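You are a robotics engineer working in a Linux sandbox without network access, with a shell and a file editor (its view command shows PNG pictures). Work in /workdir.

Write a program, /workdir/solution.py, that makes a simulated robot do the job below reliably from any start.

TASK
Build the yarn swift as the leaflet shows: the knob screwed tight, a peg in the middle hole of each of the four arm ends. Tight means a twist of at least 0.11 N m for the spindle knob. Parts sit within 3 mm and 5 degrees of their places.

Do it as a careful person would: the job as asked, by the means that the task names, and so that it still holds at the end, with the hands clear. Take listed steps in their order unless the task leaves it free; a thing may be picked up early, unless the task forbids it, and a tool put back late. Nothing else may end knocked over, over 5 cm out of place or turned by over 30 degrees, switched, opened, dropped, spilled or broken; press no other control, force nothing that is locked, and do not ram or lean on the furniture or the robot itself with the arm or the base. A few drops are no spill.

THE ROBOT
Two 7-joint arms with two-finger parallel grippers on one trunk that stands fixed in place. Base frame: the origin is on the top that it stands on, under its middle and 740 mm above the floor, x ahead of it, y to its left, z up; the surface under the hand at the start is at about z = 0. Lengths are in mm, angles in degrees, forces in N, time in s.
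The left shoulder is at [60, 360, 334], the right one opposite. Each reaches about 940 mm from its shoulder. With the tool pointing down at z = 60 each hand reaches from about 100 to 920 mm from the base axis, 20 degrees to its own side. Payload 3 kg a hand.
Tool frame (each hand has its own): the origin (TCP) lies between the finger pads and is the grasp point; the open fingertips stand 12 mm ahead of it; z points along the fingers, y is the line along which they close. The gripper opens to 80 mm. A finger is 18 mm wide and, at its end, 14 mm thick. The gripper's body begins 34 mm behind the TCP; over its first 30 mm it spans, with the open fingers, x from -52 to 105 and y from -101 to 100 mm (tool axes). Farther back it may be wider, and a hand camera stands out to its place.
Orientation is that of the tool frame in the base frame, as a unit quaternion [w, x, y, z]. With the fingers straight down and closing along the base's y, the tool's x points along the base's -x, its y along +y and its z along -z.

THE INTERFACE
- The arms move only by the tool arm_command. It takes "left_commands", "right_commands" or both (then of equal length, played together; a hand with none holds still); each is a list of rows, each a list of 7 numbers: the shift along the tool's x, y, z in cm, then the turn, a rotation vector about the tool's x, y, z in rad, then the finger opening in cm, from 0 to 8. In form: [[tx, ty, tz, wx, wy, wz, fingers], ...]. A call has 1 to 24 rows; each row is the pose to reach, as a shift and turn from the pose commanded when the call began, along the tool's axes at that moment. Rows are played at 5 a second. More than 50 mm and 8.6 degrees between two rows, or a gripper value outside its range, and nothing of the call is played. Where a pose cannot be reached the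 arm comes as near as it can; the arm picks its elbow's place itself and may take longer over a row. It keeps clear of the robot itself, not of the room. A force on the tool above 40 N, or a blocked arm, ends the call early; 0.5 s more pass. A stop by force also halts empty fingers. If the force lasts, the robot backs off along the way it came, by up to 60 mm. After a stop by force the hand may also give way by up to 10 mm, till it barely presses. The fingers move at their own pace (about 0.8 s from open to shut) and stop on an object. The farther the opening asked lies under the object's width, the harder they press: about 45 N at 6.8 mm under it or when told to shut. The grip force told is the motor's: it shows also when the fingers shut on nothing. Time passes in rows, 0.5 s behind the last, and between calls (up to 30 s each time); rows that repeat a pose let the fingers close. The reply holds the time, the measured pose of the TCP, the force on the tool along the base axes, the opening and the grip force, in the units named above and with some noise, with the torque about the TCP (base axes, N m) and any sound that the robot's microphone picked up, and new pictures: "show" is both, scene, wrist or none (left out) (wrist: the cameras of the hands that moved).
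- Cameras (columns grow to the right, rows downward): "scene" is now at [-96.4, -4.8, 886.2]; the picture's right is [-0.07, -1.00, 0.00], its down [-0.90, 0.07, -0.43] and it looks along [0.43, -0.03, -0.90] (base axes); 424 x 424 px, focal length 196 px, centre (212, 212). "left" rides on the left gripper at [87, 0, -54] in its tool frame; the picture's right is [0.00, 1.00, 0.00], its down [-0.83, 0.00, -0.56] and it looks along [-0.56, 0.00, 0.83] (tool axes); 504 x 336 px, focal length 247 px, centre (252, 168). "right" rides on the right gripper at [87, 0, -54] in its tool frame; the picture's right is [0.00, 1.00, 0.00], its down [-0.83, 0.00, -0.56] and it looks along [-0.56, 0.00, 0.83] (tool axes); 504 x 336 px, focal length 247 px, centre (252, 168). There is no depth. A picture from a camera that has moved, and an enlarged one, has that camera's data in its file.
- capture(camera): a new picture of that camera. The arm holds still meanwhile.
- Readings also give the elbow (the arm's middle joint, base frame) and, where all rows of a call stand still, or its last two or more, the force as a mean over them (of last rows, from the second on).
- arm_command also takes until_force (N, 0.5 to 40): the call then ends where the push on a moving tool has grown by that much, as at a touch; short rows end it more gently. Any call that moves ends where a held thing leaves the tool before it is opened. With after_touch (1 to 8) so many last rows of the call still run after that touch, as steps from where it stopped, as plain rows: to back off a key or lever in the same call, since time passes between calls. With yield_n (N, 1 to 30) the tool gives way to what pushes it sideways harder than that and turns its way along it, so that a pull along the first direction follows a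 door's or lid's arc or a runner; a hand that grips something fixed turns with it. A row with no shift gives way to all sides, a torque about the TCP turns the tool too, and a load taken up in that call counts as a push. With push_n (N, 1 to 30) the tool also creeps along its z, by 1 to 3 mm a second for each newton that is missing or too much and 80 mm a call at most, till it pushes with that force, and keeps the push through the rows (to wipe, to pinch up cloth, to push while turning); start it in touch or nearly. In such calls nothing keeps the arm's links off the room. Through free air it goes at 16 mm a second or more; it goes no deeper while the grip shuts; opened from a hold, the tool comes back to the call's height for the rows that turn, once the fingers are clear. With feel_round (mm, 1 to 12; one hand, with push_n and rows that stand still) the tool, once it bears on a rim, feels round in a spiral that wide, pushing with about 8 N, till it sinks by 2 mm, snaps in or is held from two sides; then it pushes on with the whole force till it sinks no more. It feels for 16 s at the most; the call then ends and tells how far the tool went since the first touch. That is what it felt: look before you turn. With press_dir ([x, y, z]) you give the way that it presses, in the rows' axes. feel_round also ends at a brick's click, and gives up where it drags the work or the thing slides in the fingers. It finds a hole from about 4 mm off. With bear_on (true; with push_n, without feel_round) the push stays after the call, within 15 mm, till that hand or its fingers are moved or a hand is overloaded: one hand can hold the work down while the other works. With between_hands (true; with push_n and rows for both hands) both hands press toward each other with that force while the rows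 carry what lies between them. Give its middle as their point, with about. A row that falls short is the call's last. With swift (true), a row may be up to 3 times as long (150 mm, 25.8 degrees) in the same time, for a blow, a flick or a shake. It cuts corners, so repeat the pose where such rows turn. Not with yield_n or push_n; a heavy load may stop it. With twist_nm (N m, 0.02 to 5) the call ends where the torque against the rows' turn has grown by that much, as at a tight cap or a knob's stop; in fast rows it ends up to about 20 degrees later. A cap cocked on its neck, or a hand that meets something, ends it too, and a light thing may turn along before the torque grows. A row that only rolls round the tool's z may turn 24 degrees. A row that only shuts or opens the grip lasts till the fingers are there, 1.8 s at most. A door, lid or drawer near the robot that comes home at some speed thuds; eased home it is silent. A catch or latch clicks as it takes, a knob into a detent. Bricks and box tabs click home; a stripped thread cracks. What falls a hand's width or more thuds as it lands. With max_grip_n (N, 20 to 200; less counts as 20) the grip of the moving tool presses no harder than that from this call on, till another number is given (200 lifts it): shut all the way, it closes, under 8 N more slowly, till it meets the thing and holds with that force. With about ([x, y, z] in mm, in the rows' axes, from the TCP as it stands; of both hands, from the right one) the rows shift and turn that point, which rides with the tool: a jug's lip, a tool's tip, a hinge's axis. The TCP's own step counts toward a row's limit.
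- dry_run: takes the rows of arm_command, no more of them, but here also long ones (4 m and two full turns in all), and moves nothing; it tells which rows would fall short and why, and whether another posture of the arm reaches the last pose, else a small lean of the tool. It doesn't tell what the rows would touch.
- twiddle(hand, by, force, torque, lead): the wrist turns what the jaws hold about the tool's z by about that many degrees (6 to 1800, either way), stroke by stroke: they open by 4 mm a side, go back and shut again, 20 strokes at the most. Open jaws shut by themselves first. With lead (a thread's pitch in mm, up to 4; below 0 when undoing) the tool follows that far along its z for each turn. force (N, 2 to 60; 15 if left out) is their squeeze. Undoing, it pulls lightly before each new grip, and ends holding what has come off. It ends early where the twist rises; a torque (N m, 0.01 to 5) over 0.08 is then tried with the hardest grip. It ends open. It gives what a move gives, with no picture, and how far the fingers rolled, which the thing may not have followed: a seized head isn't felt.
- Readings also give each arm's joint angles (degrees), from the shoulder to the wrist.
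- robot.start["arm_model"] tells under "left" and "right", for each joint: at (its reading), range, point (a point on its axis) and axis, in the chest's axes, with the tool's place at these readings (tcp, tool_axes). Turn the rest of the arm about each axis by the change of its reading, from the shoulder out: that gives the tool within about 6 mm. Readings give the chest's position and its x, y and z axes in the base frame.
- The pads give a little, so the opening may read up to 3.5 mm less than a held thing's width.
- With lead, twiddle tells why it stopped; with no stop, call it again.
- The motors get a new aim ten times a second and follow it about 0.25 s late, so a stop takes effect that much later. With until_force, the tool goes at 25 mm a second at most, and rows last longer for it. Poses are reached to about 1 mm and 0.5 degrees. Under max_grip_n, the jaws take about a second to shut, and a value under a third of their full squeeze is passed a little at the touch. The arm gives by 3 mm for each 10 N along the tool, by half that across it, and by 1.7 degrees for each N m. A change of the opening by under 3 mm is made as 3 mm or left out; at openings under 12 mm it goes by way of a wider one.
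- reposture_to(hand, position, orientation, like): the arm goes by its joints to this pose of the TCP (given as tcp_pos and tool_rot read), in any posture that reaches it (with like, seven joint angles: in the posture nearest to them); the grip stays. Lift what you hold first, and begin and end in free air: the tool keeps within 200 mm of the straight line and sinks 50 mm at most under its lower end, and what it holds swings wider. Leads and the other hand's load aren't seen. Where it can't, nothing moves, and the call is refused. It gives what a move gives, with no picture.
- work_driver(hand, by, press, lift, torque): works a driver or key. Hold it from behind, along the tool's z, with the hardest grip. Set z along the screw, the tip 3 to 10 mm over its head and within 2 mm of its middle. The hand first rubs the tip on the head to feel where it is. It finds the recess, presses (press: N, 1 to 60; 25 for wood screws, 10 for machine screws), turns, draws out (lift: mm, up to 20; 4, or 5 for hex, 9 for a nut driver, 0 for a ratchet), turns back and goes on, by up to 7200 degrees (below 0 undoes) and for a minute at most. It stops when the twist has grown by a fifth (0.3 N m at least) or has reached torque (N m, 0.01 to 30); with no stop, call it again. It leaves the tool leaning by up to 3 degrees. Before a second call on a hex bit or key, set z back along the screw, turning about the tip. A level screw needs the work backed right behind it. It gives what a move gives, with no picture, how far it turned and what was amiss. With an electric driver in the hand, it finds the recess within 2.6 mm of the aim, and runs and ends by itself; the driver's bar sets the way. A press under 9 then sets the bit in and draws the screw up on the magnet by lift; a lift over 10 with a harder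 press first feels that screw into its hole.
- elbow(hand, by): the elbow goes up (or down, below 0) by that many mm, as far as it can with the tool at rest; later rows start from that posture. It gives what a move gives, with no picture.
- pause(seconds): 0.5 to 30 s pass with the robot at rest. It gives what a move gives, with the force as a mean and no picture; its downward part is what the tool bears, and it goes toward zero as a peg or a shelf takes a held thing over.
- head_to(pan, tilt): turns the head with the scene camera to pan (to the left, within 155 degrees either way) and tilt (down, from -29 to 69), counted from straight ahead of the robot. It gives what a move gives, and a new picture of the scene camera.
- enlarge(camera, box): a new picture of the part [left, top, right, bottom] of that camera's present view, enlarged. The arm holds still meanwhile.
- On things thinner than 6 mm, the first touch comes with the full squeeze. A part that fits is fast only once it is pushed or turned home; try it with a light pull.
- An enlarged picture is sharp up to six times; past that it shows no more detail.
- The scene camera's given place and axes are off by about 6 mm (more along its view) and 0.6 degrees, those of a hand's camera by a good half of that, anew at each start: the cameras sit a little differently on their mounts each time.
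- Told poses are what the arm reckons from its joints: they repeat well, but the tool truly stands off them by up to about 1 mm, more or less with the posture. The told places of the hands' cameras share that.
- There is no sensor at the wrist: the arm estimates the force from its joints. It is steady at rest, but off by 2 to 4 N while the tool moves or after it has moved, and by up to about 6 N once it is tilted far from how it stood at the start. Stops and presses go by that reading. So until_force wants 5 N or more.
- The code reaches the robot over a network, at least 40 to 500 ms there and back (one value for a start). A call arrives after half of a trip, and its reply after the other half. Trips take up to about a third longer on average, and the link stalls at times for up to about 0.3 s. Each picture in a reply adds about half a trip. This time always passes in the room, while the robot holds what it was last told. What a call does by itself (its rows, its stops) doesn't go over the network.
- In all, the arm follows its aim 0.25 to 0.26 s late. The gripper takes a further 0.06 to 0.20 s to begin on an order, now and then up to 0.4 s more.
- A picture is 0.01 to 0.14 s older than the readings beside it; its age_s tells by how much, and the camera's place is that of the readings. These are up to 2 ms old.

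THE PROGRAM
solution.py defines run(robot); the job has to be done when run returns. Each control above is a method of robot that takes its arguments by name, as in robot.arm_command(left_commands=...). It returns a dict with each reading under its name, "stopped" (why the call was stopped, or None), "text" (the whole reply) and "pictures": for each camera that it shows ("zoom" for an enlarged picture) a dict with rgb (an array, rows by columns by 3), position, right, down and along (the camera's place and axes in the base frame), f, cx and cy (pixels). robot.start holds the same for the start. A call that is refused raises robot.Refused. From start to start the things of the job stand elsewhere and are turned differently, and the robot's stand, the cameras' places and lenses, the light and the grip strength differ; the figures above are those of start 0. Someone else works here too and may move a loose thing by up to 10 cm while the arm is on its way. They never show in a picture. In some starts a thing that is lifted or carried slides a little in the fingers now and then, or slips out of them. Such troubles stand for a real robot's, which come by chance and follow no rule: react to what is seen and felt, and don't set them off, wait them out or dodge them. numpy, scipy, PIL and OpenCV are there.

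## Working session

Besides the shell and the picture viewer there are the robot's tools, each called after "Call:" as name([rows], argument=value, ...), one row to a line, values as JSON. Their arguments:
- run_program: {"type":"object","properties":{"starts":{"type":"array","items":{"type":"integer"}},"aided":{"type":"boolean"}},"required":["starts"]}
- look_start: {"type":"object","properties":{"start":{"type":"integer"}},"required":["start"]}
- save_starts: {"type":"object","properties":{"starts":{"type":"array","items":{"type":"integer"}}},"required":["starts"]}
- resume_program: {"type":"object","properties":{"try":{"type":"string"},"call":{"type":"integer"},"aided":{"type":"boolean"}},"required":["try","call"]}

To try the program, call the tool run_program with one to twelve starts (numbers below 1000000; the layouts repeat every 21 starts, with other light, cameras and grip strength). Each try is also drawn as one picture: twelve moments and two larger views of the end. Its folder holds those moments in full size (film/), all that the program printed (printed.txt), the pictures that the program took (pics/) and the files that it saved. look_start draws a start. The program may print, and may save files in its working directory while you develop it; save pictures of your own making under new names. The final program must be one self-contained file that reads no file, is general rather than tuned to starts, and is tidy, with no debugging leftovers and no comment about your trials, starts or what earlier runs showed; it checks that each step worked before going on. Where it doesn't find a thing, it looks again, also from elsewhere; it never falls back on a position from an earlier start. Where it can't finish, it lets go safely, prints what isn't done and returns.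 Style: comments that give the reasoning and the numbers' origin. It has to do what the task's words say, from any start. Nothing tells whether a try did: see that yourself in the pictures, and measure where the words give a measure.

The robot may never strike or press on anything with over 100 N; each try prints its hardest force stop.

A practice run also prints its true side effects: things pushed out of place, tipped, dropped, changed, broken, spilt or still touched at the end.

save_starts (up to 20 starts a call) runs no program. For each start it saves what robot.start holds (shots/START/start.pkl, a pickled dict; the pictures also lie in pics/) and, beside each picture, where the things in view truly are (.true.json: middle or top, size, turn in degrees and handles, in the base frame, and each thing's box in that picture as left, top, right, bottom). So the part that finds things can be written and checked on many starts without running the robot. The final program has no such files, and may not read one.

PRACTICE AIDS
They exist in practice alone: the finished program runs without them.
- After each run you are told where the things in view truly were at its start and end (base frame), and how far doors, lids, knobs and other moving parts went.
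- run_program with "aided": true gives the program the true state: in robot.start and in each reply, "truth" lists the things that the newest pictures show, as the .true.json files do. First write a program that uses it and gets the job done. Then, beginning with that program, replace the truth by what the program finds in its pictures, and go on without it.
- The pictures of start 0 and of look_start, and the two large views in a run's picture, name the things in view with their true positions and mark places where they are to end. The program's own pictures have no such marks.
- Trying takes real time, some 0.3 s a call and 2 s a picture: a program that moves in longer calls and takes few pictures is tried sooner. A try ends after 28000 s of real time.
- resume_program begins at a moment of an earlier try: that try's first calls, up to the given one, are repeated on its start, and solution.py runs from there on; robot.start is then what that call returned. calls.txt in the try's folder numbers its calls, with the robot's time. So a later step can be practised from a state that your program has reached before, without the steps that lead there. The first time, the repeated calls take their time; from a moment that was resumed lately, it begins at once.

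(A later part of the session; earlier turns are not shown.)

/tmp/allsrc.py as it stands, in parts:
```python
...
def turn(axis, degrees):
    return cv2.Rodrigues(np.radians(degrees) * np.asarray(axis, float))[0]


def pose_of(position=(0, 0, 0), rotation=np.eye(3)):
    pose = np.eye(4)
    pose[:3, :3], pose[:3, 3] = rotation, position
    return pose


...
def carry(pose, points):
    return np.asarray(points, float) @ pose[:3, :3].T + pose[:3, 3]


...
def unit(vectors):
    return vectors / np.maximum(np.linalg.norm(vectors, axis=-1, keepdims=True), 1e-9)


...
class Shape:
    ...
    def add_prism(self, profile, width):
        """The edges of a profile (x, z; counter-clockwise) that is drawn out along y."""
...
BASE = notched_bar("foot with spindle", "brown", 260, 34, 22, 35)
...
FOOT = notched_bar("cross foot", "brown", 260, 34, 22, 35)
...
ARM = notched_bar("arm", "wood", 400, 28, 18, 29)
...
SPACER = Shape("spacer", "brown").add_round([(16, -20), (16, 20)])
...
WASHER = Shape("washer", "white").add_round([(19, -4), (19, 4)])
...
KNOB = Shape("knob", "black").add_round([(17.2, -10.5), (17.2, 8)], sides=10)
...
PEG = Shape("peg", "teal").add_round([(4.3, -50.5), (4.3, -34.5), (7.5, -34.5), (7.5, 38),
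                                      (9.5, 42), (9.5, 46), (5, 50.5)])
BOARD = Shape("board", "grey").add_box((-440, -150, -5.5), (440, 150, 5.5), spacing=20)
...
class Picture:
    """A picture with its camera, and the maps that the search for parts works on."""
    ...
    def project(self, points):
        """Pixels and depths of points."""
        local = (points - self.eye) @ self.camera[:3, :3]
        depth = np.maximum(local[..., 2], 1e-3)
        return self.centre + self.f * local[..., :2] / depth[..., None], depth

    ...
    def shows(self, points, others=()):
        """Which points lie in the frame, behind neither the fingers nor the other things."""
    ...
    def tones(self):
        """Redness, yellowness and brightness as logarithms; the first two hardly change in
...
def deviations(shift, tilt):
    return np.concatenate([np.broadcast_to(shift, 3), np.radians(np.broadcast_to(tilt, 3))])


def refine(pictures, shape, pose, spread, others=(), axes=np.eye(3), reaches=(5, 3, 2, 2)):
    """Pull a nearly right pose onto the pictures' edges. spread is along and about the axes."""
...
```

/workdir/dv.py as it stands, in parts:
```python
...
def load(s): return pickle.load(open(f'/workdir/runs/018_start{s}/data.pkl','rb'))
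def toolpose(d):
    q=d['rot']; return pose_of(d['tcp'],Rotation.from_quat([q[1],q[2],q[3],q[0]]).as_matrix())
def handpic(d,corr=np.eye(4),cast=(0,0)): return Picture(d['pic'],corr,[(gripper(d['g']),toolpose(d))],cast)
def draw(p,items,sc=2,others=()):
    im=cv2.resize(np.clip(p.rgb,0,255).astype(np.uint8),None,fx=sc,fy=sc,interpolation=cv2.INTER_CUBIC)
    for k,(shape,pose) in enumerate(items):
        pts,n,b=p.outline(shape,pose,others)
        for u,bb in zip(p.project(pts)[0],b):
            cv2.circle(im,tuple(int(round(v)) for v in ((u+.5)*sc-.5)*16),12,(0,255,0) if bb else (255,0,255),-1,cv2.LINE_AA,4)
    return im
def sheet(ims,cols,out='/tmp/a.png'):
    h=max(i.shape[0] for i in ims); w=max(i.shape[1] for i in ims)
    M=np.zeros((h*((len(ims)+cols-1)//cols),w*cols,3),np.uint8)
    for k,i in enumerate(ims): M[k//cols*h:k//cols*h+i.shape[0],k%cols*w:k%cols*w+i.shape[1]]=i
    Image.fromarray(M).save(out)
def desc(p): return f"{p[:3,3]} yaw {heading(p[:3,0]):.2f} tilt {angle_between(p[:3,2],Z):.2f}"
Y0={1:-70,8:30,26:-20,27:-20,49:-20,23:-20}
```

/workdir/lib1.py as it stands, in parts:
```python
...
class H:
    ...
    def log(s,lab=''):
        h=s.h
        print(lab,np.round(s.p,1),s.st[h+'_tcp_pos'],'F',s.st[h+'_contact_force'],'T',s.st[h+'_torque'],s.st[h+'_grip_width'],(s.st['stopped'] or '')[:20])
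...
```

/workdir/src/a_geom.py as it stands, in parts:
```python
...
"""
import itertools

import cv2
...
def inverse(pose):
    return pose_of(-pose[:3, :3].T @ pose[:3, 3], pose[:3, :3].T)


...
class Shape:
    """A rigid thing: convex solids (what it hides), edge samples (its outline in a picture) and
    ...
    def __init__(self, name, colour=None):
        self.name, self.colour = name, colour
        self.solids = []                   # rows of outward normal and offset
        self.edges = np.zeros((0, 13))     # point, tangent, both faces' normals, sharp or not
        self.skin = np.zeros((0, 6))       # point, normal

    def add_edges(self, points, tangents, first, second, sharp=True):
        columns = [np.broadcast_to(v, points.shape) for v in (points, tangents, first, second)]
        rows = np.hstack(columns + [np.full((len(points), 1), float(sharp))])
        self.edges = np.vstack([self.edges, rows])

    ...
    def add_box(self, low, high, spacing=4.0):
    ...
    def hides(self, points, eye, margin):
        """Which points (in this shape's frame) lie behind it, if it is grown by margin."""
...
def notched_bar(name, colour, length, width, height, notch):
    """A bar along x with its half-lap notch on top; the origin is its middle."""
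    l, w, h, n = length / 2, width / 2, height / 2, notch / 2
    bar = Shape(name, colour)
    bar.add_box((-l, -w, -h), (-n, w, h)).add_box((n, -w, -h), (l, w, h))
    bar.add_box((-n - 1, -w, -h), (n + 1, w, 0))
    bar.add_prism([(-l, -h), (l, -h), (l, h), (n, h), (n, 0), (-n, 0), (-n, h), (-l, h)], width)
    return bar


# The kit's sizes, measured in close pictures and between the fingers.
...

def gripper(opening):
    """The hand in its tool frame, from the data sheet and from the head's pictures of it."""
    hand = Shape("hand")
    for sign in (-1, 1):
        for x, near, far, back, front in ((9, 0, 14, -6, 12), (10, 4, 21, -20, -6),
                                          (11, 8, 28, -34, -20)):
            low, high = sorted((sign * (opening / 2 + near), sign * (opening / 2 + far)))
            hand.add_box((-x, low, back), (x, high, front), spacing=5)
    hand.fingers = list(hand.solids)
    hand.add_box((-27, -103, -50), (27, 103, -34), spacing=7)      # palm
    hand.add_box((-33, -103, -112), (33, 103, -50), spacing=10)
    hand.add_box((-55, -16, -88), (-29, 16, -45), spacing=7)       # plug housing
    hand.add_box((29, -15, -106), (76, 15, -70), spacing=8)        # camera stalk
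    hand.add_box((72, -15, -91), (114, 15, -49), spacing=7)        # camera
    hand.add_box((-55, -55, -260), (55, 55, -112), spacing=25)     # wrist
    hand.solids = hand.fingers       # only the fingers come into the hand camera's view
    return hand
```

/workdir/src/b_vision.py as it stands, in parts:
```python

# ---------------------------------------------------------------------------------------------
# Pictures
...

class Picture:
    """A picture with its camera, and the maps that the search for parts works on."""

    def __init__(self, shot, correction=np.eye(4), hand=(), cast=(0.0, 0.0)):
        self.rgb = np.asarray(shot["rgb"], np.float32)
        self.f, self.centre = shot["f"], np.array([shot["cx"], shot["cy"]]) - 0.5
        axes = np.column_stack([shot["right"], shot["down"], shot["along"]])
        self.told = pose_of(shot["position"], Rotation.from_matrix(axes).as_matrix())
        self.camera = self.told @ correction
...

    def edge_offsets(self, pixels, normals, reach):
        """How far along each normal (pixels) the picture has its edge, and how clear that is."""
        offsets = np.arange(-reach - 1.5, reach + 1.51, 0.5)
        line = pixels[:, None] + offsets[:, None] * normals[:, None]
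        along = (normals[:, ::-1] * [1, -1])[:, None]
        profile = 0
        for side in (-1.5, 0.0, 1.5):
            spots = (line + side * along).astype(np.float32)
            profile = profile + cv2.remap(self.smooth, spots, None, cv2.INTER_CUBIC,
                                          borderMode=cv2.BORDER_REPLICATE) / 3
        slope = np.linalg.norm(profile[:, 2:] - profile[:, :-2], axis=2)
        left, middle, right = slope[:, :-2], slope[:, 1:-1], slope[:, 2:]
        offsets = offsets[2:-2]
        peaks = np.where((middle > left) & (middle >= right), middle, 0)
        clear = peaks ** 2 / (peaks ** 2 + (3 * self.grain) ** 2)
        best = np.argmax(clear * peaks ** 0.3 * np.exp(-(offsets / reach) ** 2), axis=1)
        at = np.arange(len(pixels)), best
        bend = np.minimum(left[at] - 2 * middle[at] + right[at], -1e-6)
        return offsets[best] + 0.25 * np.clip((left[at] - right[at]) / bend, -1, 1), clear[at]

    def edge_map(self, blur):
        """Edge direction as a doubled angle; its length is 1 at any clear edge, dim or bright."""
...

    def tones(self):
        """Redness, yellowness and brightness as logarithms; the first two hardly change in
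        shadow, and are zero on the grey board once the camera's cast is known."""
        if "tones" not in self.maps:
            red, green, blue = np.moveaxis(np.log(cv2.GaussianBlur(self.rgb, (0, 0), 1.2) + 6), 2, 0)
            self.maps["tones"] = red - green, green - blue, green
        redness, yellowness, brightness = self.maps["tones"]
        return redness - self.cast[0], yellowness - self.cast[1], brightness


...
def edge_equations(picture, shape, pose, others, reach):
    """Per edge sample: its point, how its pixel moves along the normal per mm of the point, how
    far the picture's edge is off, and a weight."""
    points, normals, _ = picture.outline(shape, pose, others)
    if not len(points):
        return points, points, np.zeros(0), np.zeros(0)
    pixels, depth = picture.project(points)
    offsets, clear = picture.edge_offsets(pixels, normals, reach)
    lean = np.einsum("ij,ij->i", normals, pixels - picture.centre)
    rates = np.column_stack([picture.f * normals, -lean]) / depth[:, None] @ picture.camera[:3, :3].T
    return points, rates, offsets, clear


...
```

```bash
cd /workdir; cat >> dv.py <<'E'
SH={'cross foot':FOOT,'swift arm':ARM,'nylon washer':WASHER,'swift spacer':SPACER,'spindle knob':KNOB,'yarn peg':PEG,'swift foot with spindle':BASE,'grey project board':BOARD}
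def tpose(t):
    c=np.array(t['centre'],float); S=SH[t['name']]
    if S is BASE: c[2]=22
    if S is BOARD: c[2]=5.5
    if S is PEG: c[2]=65.5
    if S is KNOB: c[2]-=0.5
    up=(t['tilt']>90)
    return pose_of(c,turn(Z,t['yaw'])@turn(X,180 if up else 0))
import json
def truths(s):
    L=json.load(open(f'/workdir/shots/{s%21}/pics/000_scene.true.json'))['things']
    return [(SH[t['name']],tpose(t)) for t in L if t['name'] in SH]
def stitched(D,cast=(0,0)):
    ts=[d['pic'] for d in D if d['lab']=='tile']; f=min(t['f'] for t in ts)
    lo=np.min([-np.array([t['cx'],t['cy']])*f/t['f'] for t in ts],0); hi=np.max([(424-np.array([t['cx'],t['cy']]))*f/t['f'] for t in ts],0)
    size=tuple(int(v) for v in hi-lo); im=np.zeros((size[1],size[0],3),np.uint8)
    for t in ts:
        k=f/t['f']; o=-lo-k*np.array([t['cx'],t['cy']])+.5*k-.5
        cv2.warpAffine(t['rgb'],np.array([[k,0,o[0]],[0,k,o[1]]]),size,im,cv2.INTER_LINEAR,cv2.BORDER_TRANSPARENT)
    return Picture(dict(ts[0],rgb=im,f=f,cx=-lo[0],cy=-lo[1]),cast=cast)
E
cat > t4.py <<'E'
from dv import *
CAL=pickle.load(open('cal.pkl','rb'))
from collections import defaultdict
import matplotlib; matplotlib.use('Agg'); import matplotlib.pyplot as plt
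A=defaultdict(list)
def sample(p,S,T,others):
    P=carry(T,S.skin[:,:3]); n=S.skin[:,3:]@T[:3,:3].T
    ok=np.einsum('ij,ij->i',unit(p.eye-P),n)>0.4; P=P[ok]; P=P[p.shows(P,others)]
    if not len(P): return np.zeros((0,3))
    u=np.rint(p.project(P)[0]).astype(int); return np.stack([t[u[:,1],u[:,0]] for t in p.tones()],1)
for s in Y0:
    D=load(s); W=truths(s); B=[w for w in W if w[0] is BOARD][0]; O=[w for w in W if w[0] is not BOARD]
    for h in ('right','left'):
        casts=[]
        for d in D:
            if d['h']!=h: continue
            p=handpic(d,CAL[s,h]); b=np.median(sample(p,*B,O),0); casts.append(b)
            A['board'].append(sample(p,*B,O)-b)
            for S,T in O:
                v=sample(p,S,T,[o for o in O if o[1] is not T])
                if len(v): A[S.name].append((v-b)[::max(1,len(v)//30)])
            P=np.array([[x,y,0] for x in (330,690) for y in range(-500,400,20)],float); P=P[p.shows(P,O)]
            if len(P): u=np.rint(p.project(P)[0]).astype(int); A['table'].append(np.stack([t[u[:,1],u[:,0]] for t in p.tones()],1)-b)
        print(s,h,np.median(casts,0),np.std(casts,0))
    p=stitched(D); print(s,'head',np.median(sample(p,*B,O),0),p.rgb.shape,p.grain)
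for k,v in A.items():
    v=np.vstack(v); print(k,len(v),*[np.percentile(v[:,i],[5,25,50,75,95]) for i in range(3)])
E
python3 t4.py 2>&1 | tail -32
```

```text
Traceback (most recent call last):
  File "/workdir/t4.py", line 4, in <module>
    import matplotlib; matplotlib.use('Agg'); import matplotlib.pyplot as plt
    ^^^^^^^^^^^^^^^^^
ModuleNotFoundError: No module named 'matplotlib'
```

```bash
cd /workdir; sed -i '/matplotlib/d' t4.py; python3 t4.py 2>&1 | tail -32
```

```text
1 right [-0.04 -0.07  4.73] [0.   0.   0.07]
1 left [-0.03  0.01  4.74] [0.   0.   0.07]
1 head [-0.02 -0.    4.64] (473, 1057, 3) 1.1216328620910645
8 right [-0.06 -0.    4.69] [0.   0.   0.06]
8 left [0.03 0.05 4.59] [0.   0.   0.06]
8 head [0.01 0.04 4.5 ] (436, 1072, 3) 1.1338111639022828
26 right [-0.05 -0.01  4.81] [0.   0.   0.07]
26 left [-0.01  0.02  4.71] [0.   0.   0.06]
26 head [-0.05 -0.02  4.75] (433, 1082, 3) 1.5142574787139893
27 right [0.01 0.01 4.56] [0.   0.   0.09]
27 left [0.01 0.01 4.47] [0.04 0.04 0.06]
27 head [-0.    0.02  4.4 ] (437, 1068, 3) 1.567738938331604
49 right [-0.02 -0.03  4.71] [0.   0.   0.04]
49 left [-0.03 -0.02  4.67] [0.   0.   0.05]
49 head [-0.03 -0.04  4.69] (459, 1059, 3) 1.2718774557113648
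23 right [0.03 0.08 4.65] [0.   0.   0.06]
23 left [0.03 0.07 4.53] [0.04 0.04 0.06]
23 head [0.05 0.08 4.51] (450, 1064, 3) 1.2031059741973877
board 36929 [-0.01 -0.01  0.    0.01  0.18] [-0.01 -0.    0.    0.01  0.21] [-0.6  -0.13  0.    0.06  0.18]
cross foot 3430 [0.11 0.27 0.35 0.41 0.45] [0.05 0.14 0.21 0.27 0.31] [-1.48 -0.72 -0.31 -0.04  0.26]
arm 7464 [0.14 0.22 0.24 0.27 0.31] [0.2  0.32 0.37 0.41 0.47] [-0.64  0.09  0.45  0.56  0.66]
washer 4159 [-0.02  0.02  0.05  0.07  0.11] [0.   0.04 0.07 0.1  0.14] [-0.29  0.39  0.68  0.79  0.93]
peg 8113 [-0.8  -0.71 -0.58 -0.25  0.3 ] [0.01 0.04 0.08 0.17 0.45] [-0.57 -0.37 -0.24 -0.    0.34]
knob 1526 [-0.02  0.01  0.03  0.05  0.09] [-0.02 -0.01  0.    0.01  0.1 ] [-1.29 -0.87 -0.66 -0.43 -0.1 ]
foot with spindle 4333 [0.07 0.24 0.31 0.36 0.42] [0.03 0.12 0.17 0.22 0.29] [-1.35 -0.83 -0.44 -0.19  0.01]
spacer 3308 [0.2  0.32 0.39 0.42 0.47] [0.1  0.18 0.26 0.31 0.35] [-1.55 -1.16 -0.86 -0.25  0.06]
table 3660 [0.2  0.23 0.24 0.26 0.28] [0.28 0.33 0.36 0.38 0.41] [-0.1   0.3   0.38  0.44  0.56]
```

```bash
cd /workdir; python3 - <<'E'
import re
s=open('src/a_geom.py').read()
s=s.replace("""        self.edges = np.zeros((0, 13))     # point, tangent, both faces' normals, sharp or not
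""","""        self.edges = np.zeros((0, 14))     # point, tangent, both faces' normals, sharp, trust
""")
s=s.replace("""        rows = np.hstack(columns + [np.full((len(points), 1), float(sharp))])
""","""        rows = np.hstack(columns + [np.tile([float(sharp), 1.0], (len(points), 1))])
""")
s=s.replace("""(-l, h)], width)
    return bar""","""(-l, h)], width)
    # The notch's corners are rounded off, so that they show up to a millimetre off.
    bar.edges[np.abs(np.abs(bar.edges[:, 0]) - n) < 0.01, 13] = 0.15
    return bar""")
i=s.index('def gripper(opening)')
s=s[:i]+'''def finger_boxes(opening):
    """Corners of the boxes that hold the two fingers, in the tool frame."""
    for sign in (-1, 1):
        for x, near, far, back, front in ((9, 0, 14, -6, 12), (10, 4, 21, -20, -6),
                                          (11, 8, 28, -34, -20)):
            low, high = sorted((sign * (opening / 2 + near), sign * (opening / 2 + far)))
            yield (-x, low, back), (x, high, front)


@functools.cache
def hand_points(opening):
    """Points on the hand in its tool frame, from the data sheet and the head's pictures of it."""
    hand = Shape("hand")
    for low, high in finger_boxes(opening):
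        hand.add_box(low, high, spacing=5)
    hand.add_box((-27, -103, -50), (27, 103, -34), spacing=7)      # palm
    hand.add_box((-33, -103, -112), (33, 103, -50), spacing=10)
    hand.add_box((-55, -16, -88), (-29, 16, -45), spacing=7)       # plug housing
    hand.add_box((29, -15, -106), (76, 15, -70), spacing=8)        # camera stalk
    hand.add_box((72, -15, -91), (114, 15, -49), spacing=7)        # camera
    hand.add_box((-55, -55, -260), (55, 55, -112), spacing=25)     # wrist
    return np.unique(hand.skin[:, :3], axis=0)
'''
s=s.replace("import itertools\n","import functools\nimport itertools\n")
open('src/a_geom.py','w').write(s)

v=open('src/b_vision.py').read()
i=v.index('class Picture:'); j=v.index('    def edge_offsets')
v=v[:i]+'''def ramp(values, low, high):
    return np.clip((values - low) / (high - low), 0, 1)


class Picture:
    """A picture with its camera, and the maps that the search for parts works on."""

    def __init__(self, shot, correction=np.eye(4), tool=None, opening=0.0):
        self.rgb = np.asarray(shot["rgb"], np.float32)
        self.f, self.centre = shot["f"], np.array([shot["cx"], shot["cy"]]) - 0.5
        axes = np.column_stack([shot["right"], shot["down"], shot["along"]])
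        self.told = pose_of(shot["position"], Rotation.from_matrix(axes).as_matrix())
        self.camera = self.told @ correction
        self.smooth = cv2.GaussianBlur(self.rgb, (0, 0), 0.8)
        # Most pixels lie on plain faces, so the median slope is the grain's.
        self.grain = float(np.median(np.linalg.norm(np.diff(self.smooth, axis=1), axis=2))) + 0.3
        self.maps = {}
        # Pixels that tell nothing about the bench: the frame's border and the hand's own fingers.
        self.open = np.pad(np.ones(np.subtract(self.rgb.shape[:2], 6), np.uint8), 3)
        if tool is not None:
            for low, high in finger_boxes(opening):
                corners = list(itertools.product(*zip(np.subtract(low, 2), np.add(high, 2))))
                pixels = np.rint(self.project(carry(tool, corners))[0]).astype(np.int32)
                cv2.fillConvexPoly(self.open, cv2.convexHull(pixels), 0)

    @property
    def eye(self):
        return self.camera[:3, 3]

    def project(self, points):
        """Pixels and depths of points."""
        local = (points - self.eye) @ self.camera[:3, :3]
        depth = np.maximum(local[..., 2], 1.0)
        return self.centre + self.f * local[..., :2] / depth[..., None], depth

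    def back_project(self, pixels, height):
        rays = np.column_stack([(pixels - self.centre) / self.f, np.ones(len(pixels))])
        rays = rays @ self.camera[:3, :3].T
        return self.eye + rays * ((height - self.eye[2]) / np.minimum(rays[:, 2], -1e-3))[:, None]

    def cells(self, pixels):
        """Row and column of pixels; those outside the frame land on its border."""
        rows, columns = self.open.shape
        return (np.clip(pixels[..., 1] + 0.5, 0, rows - 1).astype(int),
                np.clip(pixels[..., 0] + 0.5, 0, columns - 1).astype(int))

    def shows(self, points):
        return self.open[self.cells(self.project(points)[0])] > 0

    def unhidden(self, points, others):
        """Which points lie behind none of the other things."""
        free = np.ones(len(points), bool)
        for shape, pose in others:
            back = inverse(pose)
            free[free] = ~shape.hides(carry(back, points[free]), carry(back, self.eye), 0.6)
        return free

    def outline(self, shape, pose, others=()):
        """The edge samples of a thing that face the camera: their points, their outward normals
        in the picture, whether they border on the background, and how far to trust them."""
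        eye = carry(inverse(pose), self.eye)
        rays = eye - shape.edges[:, :3]
        first = np.einsum("ij,ij->i", rays, shape.edges[:, 6:9]) > 0
        second = np.einsum("ij,ij->i", rays, shape.edges[:, 9:12]) > 0
        seen = (first != second) | (first & (shape.edges[:, 12] > 0))
        seen[seen] = ~shape.hides(shape.edges[seen, :3], eye, -0.35)
        seen[seen] = self.unhidden(carry(pose, shape.edges[seen, :3]), others)
        edges, border = shape.edges[seen], (first != second)[seen]
        points = carry(pose, edges[:, :3])
        pixels = self.project(points)[0]
        along = self.project(points + 0.1 * edges[:, 3:6] @ pose[:3, :3].T)[0] - pixels
        normals = unit(along[:, ::-1] * [1, -1])
        outward = (edges[:, 6:9] + edges[:, 9:12]) @ pose[:3, :3].T
        flip = np.einsum("ij,ij->i", self.project(points + 0.1 * outward)[0] - pixels, normals) < 0
        normals[flip] *= -1
        return points, normals, border, edges[:, 13]

    def faces(self, shape, pose, others=(), count=60):
        """Some points on the faces that a thing turns to the camera."""
        eye = carry(inverse(pose), self.eye)
        facing = np.einsum("ij,ij->i", unit(eye - shape.skin[:, :3]), shape.skin[:, 3:]) > 0.45
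        skin = shape.skin[facing]
        skin = skin[np.linspace(0, len(skin) - 1, min(count, len(skin))).astype(int)]
        points = carry(pose, 0.97 * skin[:, :3] - 1.0 * skin[:, 3:])
        return points[self.unhidden(carry(pose, skin[:, :3] + skin[:, 3:]), others)]

'''+v[j:]
i=v.index('    def tones(self)'); j=v.index('# ------',i)
v=v[:i]+'''    def likeness(self, colour, blur=0.0):
        """How much each pixel looks like a colour of the kit, from 0 to 1."""
        if "colours" not in self.maps:
            self.maps["colours"] = self.colours()
        if (colour, blur) not in self.maps:
            plain = self.maps["colours"][colour].astype(np.float32)
            self.maps[colour, blur] = cv2.GaussianBlur(plain, (0, 0), blur) if blur else plain
        return self.maps[colour, blur]

    def colours(self):
        """Ratios of the channels hardly change in shadow. Against the grey board, log(R/G) and
        log(G/B) are about 0.35 and 0.2 on the brown wood, 0.24 and 0.37 on the light wood (arms,
        rack and table), -0.6 and 0.1 on the pegs and near zero on the washers and the knob."""
        red, green, blue = np.moveaxis(np.log(cv2.GaussianBlur(self.rgb, (0, 0), 1.0) + 6), 2, 0)
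        redness, yellowness = red - green, green - blue
        greyish = (np.hypot(redness, yellowness) < 0.16) & (self.open > 0)
        if greyish.mean() > 0.1:       # take the camera's cast off
            redness = redness - np.median(redness[greyish])
            yellowness = yellowness - np.median(yellowness[greyish])
        plain = ramp(np.hypot(redness - 0.03, yellowness - 0.04), 0.21, 0.13)
        vivid = ramp(redness + yellowness, 0.85, 1.0)
        wood = ramp(yellowness, 0.15, 0.25) * ramp(yellowness - redness, -0.02, 0.05) * (1 - vivid)
        brown = ramp(redness, 0.08, 0.2) * ramp(redness - yellowness, -0.02, 0.05) * (1 - vivid)
        # Light and dark count against the surroundings, with the table put level with the board.
        level = np.clip((green - 0.38 * wood + 0.4 * brown) * 40, 0, 255).astype(np.uint8)
        small = cv2.resize(level, None, fx=50 / self.f, fy=50 / self.f, interpolation=cv2.INTER_AREA)
        light = green - cv2.resize(cv2.medianBlur(small, 15), level.shape[::-1]) / 40
        return {"wood": wood, "brown": brown, "teal": ramp(-redness, 0.15, 0.35),
                "white": plain * ramp(light, 0.15, 0.35), "black": plain * ramp(-light, 0.1, 0.4),
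                "grey": plain * ramp(np.abs(light), 0.6, 0.3), "plain": plain, "vivid": vivid}


'''+v[j:]
v=v.replace('''    points, normals, _ = picture.outline(shape, pose, others)
    if not len(points):''','''    points, normals, _, trust = picture.outline(shape, pose, others)
    shown = picture.shows(points)
    points, normals, trust = points[shown], normals[shown], trust[shown]
    if not len(points):''').replace("    return points, rates, offsets, clear\n","    return points, rates, offsets, clear * trust\n")
v+='''

def match(picture, shape, rotation, spots, slack, others=(), count=110, by_colour=True):
    """How well the thing would fit the picture at each of the spots, from 0 to 1, if it may be
    off by about slack mm. The spots must be close enough together to share one outline."""
    middle = spots.mean(axis=0)
    pose = pose_of(middle, rotation)
    points, normals, border, _ = picture.outline(shape, pose, others)
    if len(points) < 8:
        return np.zeros(len(spots))
    some = np.linspace(0, len(points) - 1, min(count, len(points))).astype(int)
    points, normals, border = points[some], normals[some], border[some]
    scale = picture.f / picture.project(middle)[1]
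    blur = round(2 ** (np.rint(2 * np.log2(np.clip(slack * scale, 0.5, 16))) / 2), 2)
    moves = (spots - middle)[:, None]

    def mean_of(values, cells):
        # What is out of sight counts as half right, so that a thing in full view comes first.
        shown = picture.open[cells]
        total = np.sum(values * shown, axis=1)
        return total / np.maximum(shown.sum(axis=1), 0.35 * max(shown.shape[1], 1))

    pixels = picture.project(points + moves)[0]
    cells = picture.cells(pixels)
    doubled = np.column_stack([normals[:, 0] ** 2 - normals[:, 1] ** 2, 2 * normals.prod(axis=1)])
    edges = mean_of(np.einsum("nij,ij->ni", picture.edge_map(blur)[cells], doubled), cells)
    if not by_colour:
        return edges
    likeness = picture.likeness(shape.colour, blur / 2)
    cells = picture.cells(picture.project(picture.faces(shape, pose, others) + moves)[0])
    inside = mean_of(likeness[cells], cells)
    cells = picture.cells(pixels[:, border] + normals[border] * (3 * scale + blur + 1))
    outside = mean_of(likeness[cells], cells)
    return np.minimum(1, 1.4 * inside) * (0.7 * edges + 0.3 * np.maximum(inside - outside, 0))


def support(pictures, shape, pose, others=()):
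    """The share of a thing's visible outline that lies on clear edges in the pictures; the worst
    picture counts, so that a thing which moved between them has none."""
    shares = []
    for picture in pictures:
        points, normals, _, trust = picture.outline(shape, pose, others)
        shown = picture.shows(points)
        if shown.sum() < 12:
            continue
        pixels, depth = picture.project(points[shown])
        offsets, clear = picture.edge_offsets(pixels, normals[shown], 3)
        near = np.exp(-(offsets / (1.2 + 0.25 * picture.f / depth)) ** 4)
        shares.append(np.average(clear * near, weights=np.maximum(trust[shown], 0.5)))
    return min(shares, default=0.0)


def colour_share(pictures, shape, pose, others=()):
    """How much of a thing's visible faces has its colour."""
    values = []
    for picture in pictures:
        cells = picture.cells(picture.project(picture.faces(shape, pose, others))[0])
        values.extend(picture.likeness(shape.colour)[cells][picture.open[cells] > 0])
    return np.mean(values) if values else 0.0
'''
open('src/b_vision.py','w').write(v)
d=open('dv.py').read()
d=d.replace("def handpic(d,corr=np.eye(4),cast=(0,0)): return Picture(d['pic'],corr,[(gripper(d['g']),toolpose(d))],cast)","def handpic(d,corr=np.eye(4)): return Picture(d['pic'],corr,toolpose(d),d['g'])")
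d=d.replace("pts,n,b=p.outline(shape,pose,others)","pts,n,b,_=p.outline(shape,pose,others); m=p.shows(pts); pts,b=pts[m],b[m]").replace(",cast=cast)",")")
open('dv.py','w').write(d)
E
cat > t5.py <<'E'
from dv import *
CAL=pickle.load(open('cal.pkl','rb'))
COL={'wood':(230,200,120),'brown':(150,60,30),'teal':(0,200,200),'white':(255,255,255),'black':(0,0,255),'vivid':(255,0,255)}
def cmap(p):
    im=np.full(p.rgb.shape,50.)
    for c,v in COL.items(): L=p.likeness(c)[...,None]; im=im*(1-L)+L*np.array(v)
    im[p.open==0]*=0.4
    return im.astype(np.uint8)
D=load(8); p=stitched(D); D2=load(27); 
a=[cmap(p),cmap(stitched(D2))]
hs=[]
for s,lab in ((8,'knob'),(1,'knob'),(27,'washer'),(23,'pegs')):
    d=[d for d in load(s) if lab in d['lab']][-1]; q=handpic(d,CAL[s,d['h']]); hs.append(np.vstack([q.rgb.astype(np.uint8),cmap(q)]))
W=2016
top=np.hstack([cv2.resize(x,(1008,420)) for x in a])
Image.fromarray(np.vstack([top,np.hstack(hs)])).resize((1600,867)).save('/tmp/a.png')
E
python3 t5.py
```

```text
(no output)
```

View /tmp/a.png

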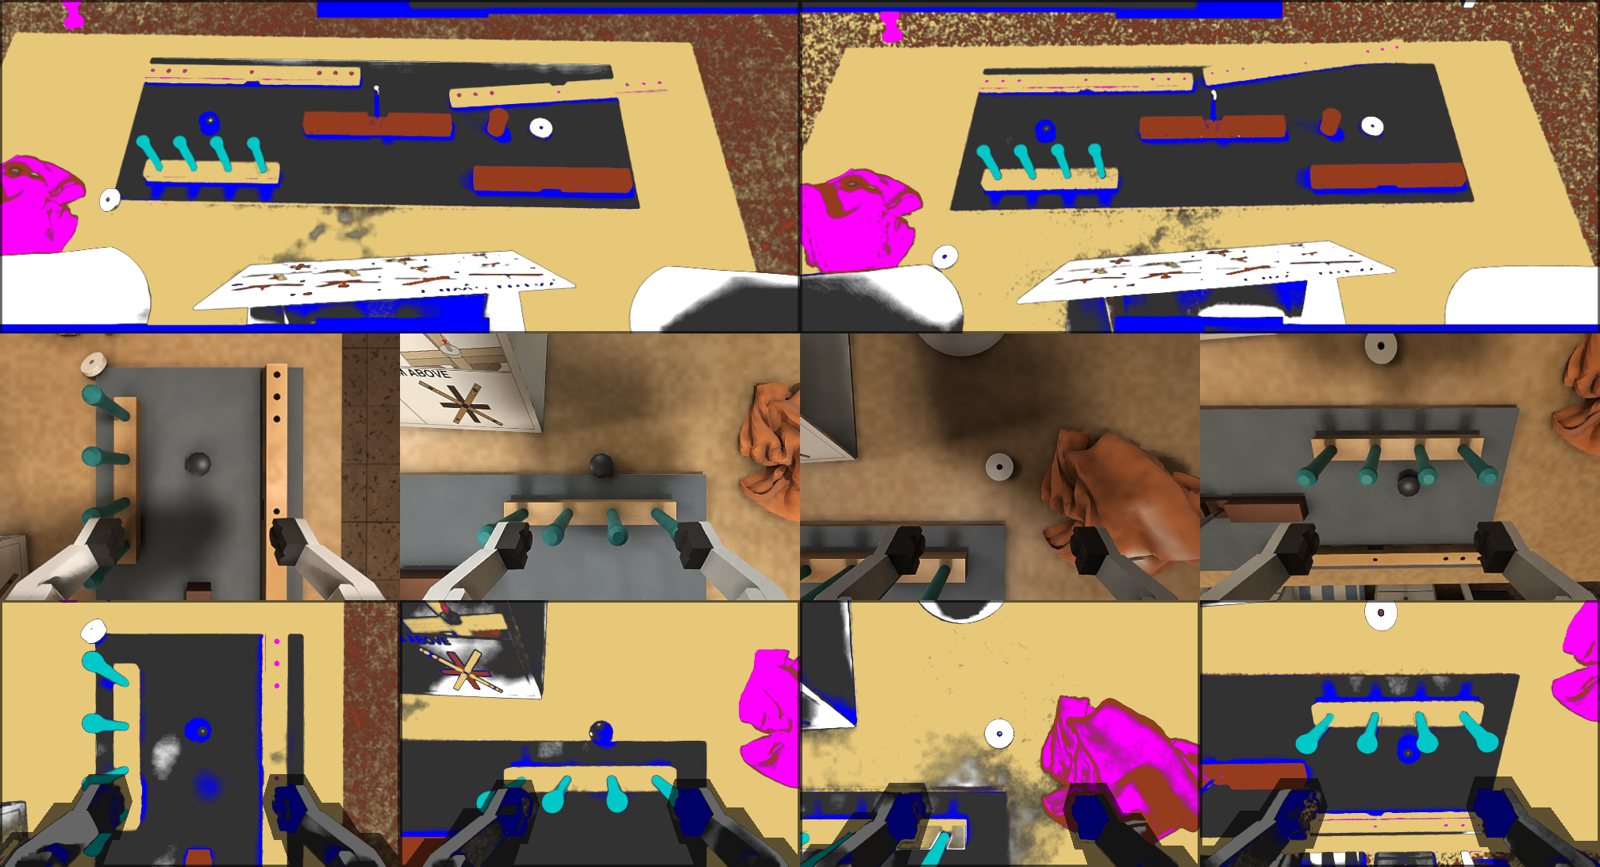

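```bash
cd /workdir; python3 - <<'E'
v=open('src/b_vision.py').read()
v=v.replace("ramp(yellowness, 0.15, 0.25) * ramp(yellowness - redness, -0.02, 0.05)","ramp(yellowness, 0.12, 0.2) * ramp(yellowness - redness, -0.05, 0.0)").replace("ramp(redness - yellowness, -0.02, 0.05)","ramp(redness - yellowness, 0.0, 0.05)")
open('src/b_vision.py','w').write(v)
E
cat > t6.py <<'E'
from dv import *
CAL=pickle.load(open('cal.pkl','rb'))
def boxshape(L,W,Hh,col='wood'):
    s=Shape('b',col).add_box((-L/2,-W/2,-Hh/2),(L/2,W/2,Hh/2)); return s.add_prism([(-L/2,-Hh/2),(L/2,-Hh/2),(L/2,Hh/2),(-L/2,Hh/2)],W)
ims=[]
for s in (8,23):
    D=load(s); W=truths(s)
    d=[d for d in D if 'pegs' in d['lab']][0]; p=handpic(d,CAL[s,'left'])
    pegs=[w for w in W if w[0] is PEG]
    best=max((support([p],boxshape(L,Wd,20),pose_of((415,Y0[s]+277,21),turn(Z,90)),pegs),L,Wd) for L in range(220,260,2) for Wd in range(26,40,2)); print(best)
    im=draw(p,[(boxshape(best[1],best[2],20),pose_of((415,Y0[s]+277,21),turn(Z,90)))]+pegs,4)
    ims.append(im[300:900,500:1500])
PANEL=Shape('leaflet','plain').add_prism([(96,0),(-38,265),(-41,263.5),(93,-1.5)],420)
D=load(26); p=stitched(D); T=pose_of((164,-28,0),turn(Z,-2)); ims.append(draw(p,[(PANEL,T)],1)[:,50:1050])
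d=[d for d in D if d['lab']=='high'][0]; ims.append(draw(handpic(d,CAL[26,d['h']]),[(PANEL,T)],1.7))
sheet(ims,2)
E
python3 t6.py; python3 -c "
from PIL import Image
i=Image.open('/tmp/a.png'); i.resize((1600,int(i.height*1600/i.width))).save('/tmp/a.png')"
```

```text
(np.float64(0.8799786098684678), 226, 30)
(np.float64(0.90014914026453), 226, 30)
```

View /tmp/a.png

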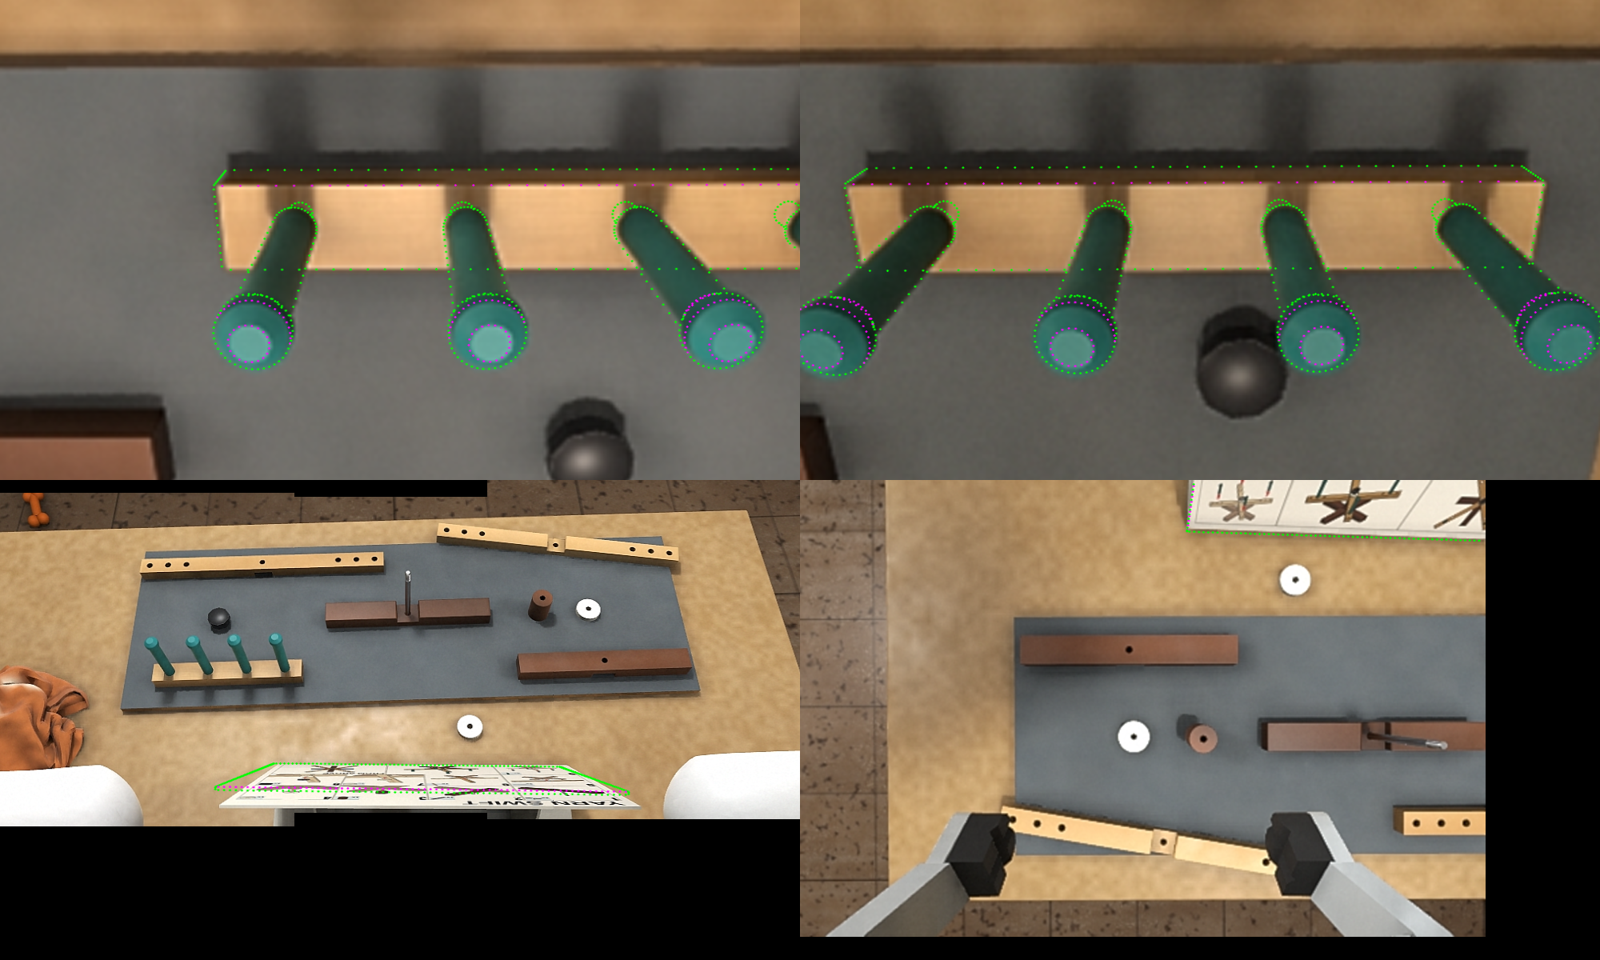

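```bash
cd /workdir; cat > t6.py <<'E'
from dv import *
for s,c,yaw in ((26,(164,-28),88),(27,(192,-1),94),(49,(202,-43),96),(23,(195,-39),94),(8,(177,8),94)):
    D=load(s); p=stitched(D); W=truths(s)
    B=[w for w in W if w[0] is BOARD][0][1]; B2=refine([p],BOARD,B,deviations((20,20,8),(.6,.6,2)),reaches=(16,10,5,3,2))
    out=[]
    for xt in range(-80,-50,2):
        P=Shape('leaflet','plain').add_prism([(96,1),(xt,265),(xt-3,263),(93,0)],420)
        T=refine([p],P,B2@inverse(B)@pose_of((*c,0),turn(Z,yaw-90)),deviations((5,5,1),(.2,.2,1)))
        out.append((round(support([p],P,T),2),xt))
    print(s,desc(B2),max(out))
E
python3 t6.py
```

```text
26 [510.54 -25.03  10.04] yaw 90.64 tilt 0.30 (np.float64(0.97), -54)
27 [511.79 -20.63   6.44] yaw 89.63 tilt 0.50 (np.float64(0.91), -52)
49 [514.11 -19.83   8.2 ] yaw 90.19 tilt 1.07 (np.float64(0.6), -56)
23 [517.57 -19.92   5.69] yaw 90.40 tilt 1.29 (np.float64(0.38), -52)
8 [513.41  40.12  11.6 ] yaw 90.42 tilt 1.63 (np.float64(0.4), -62)
```

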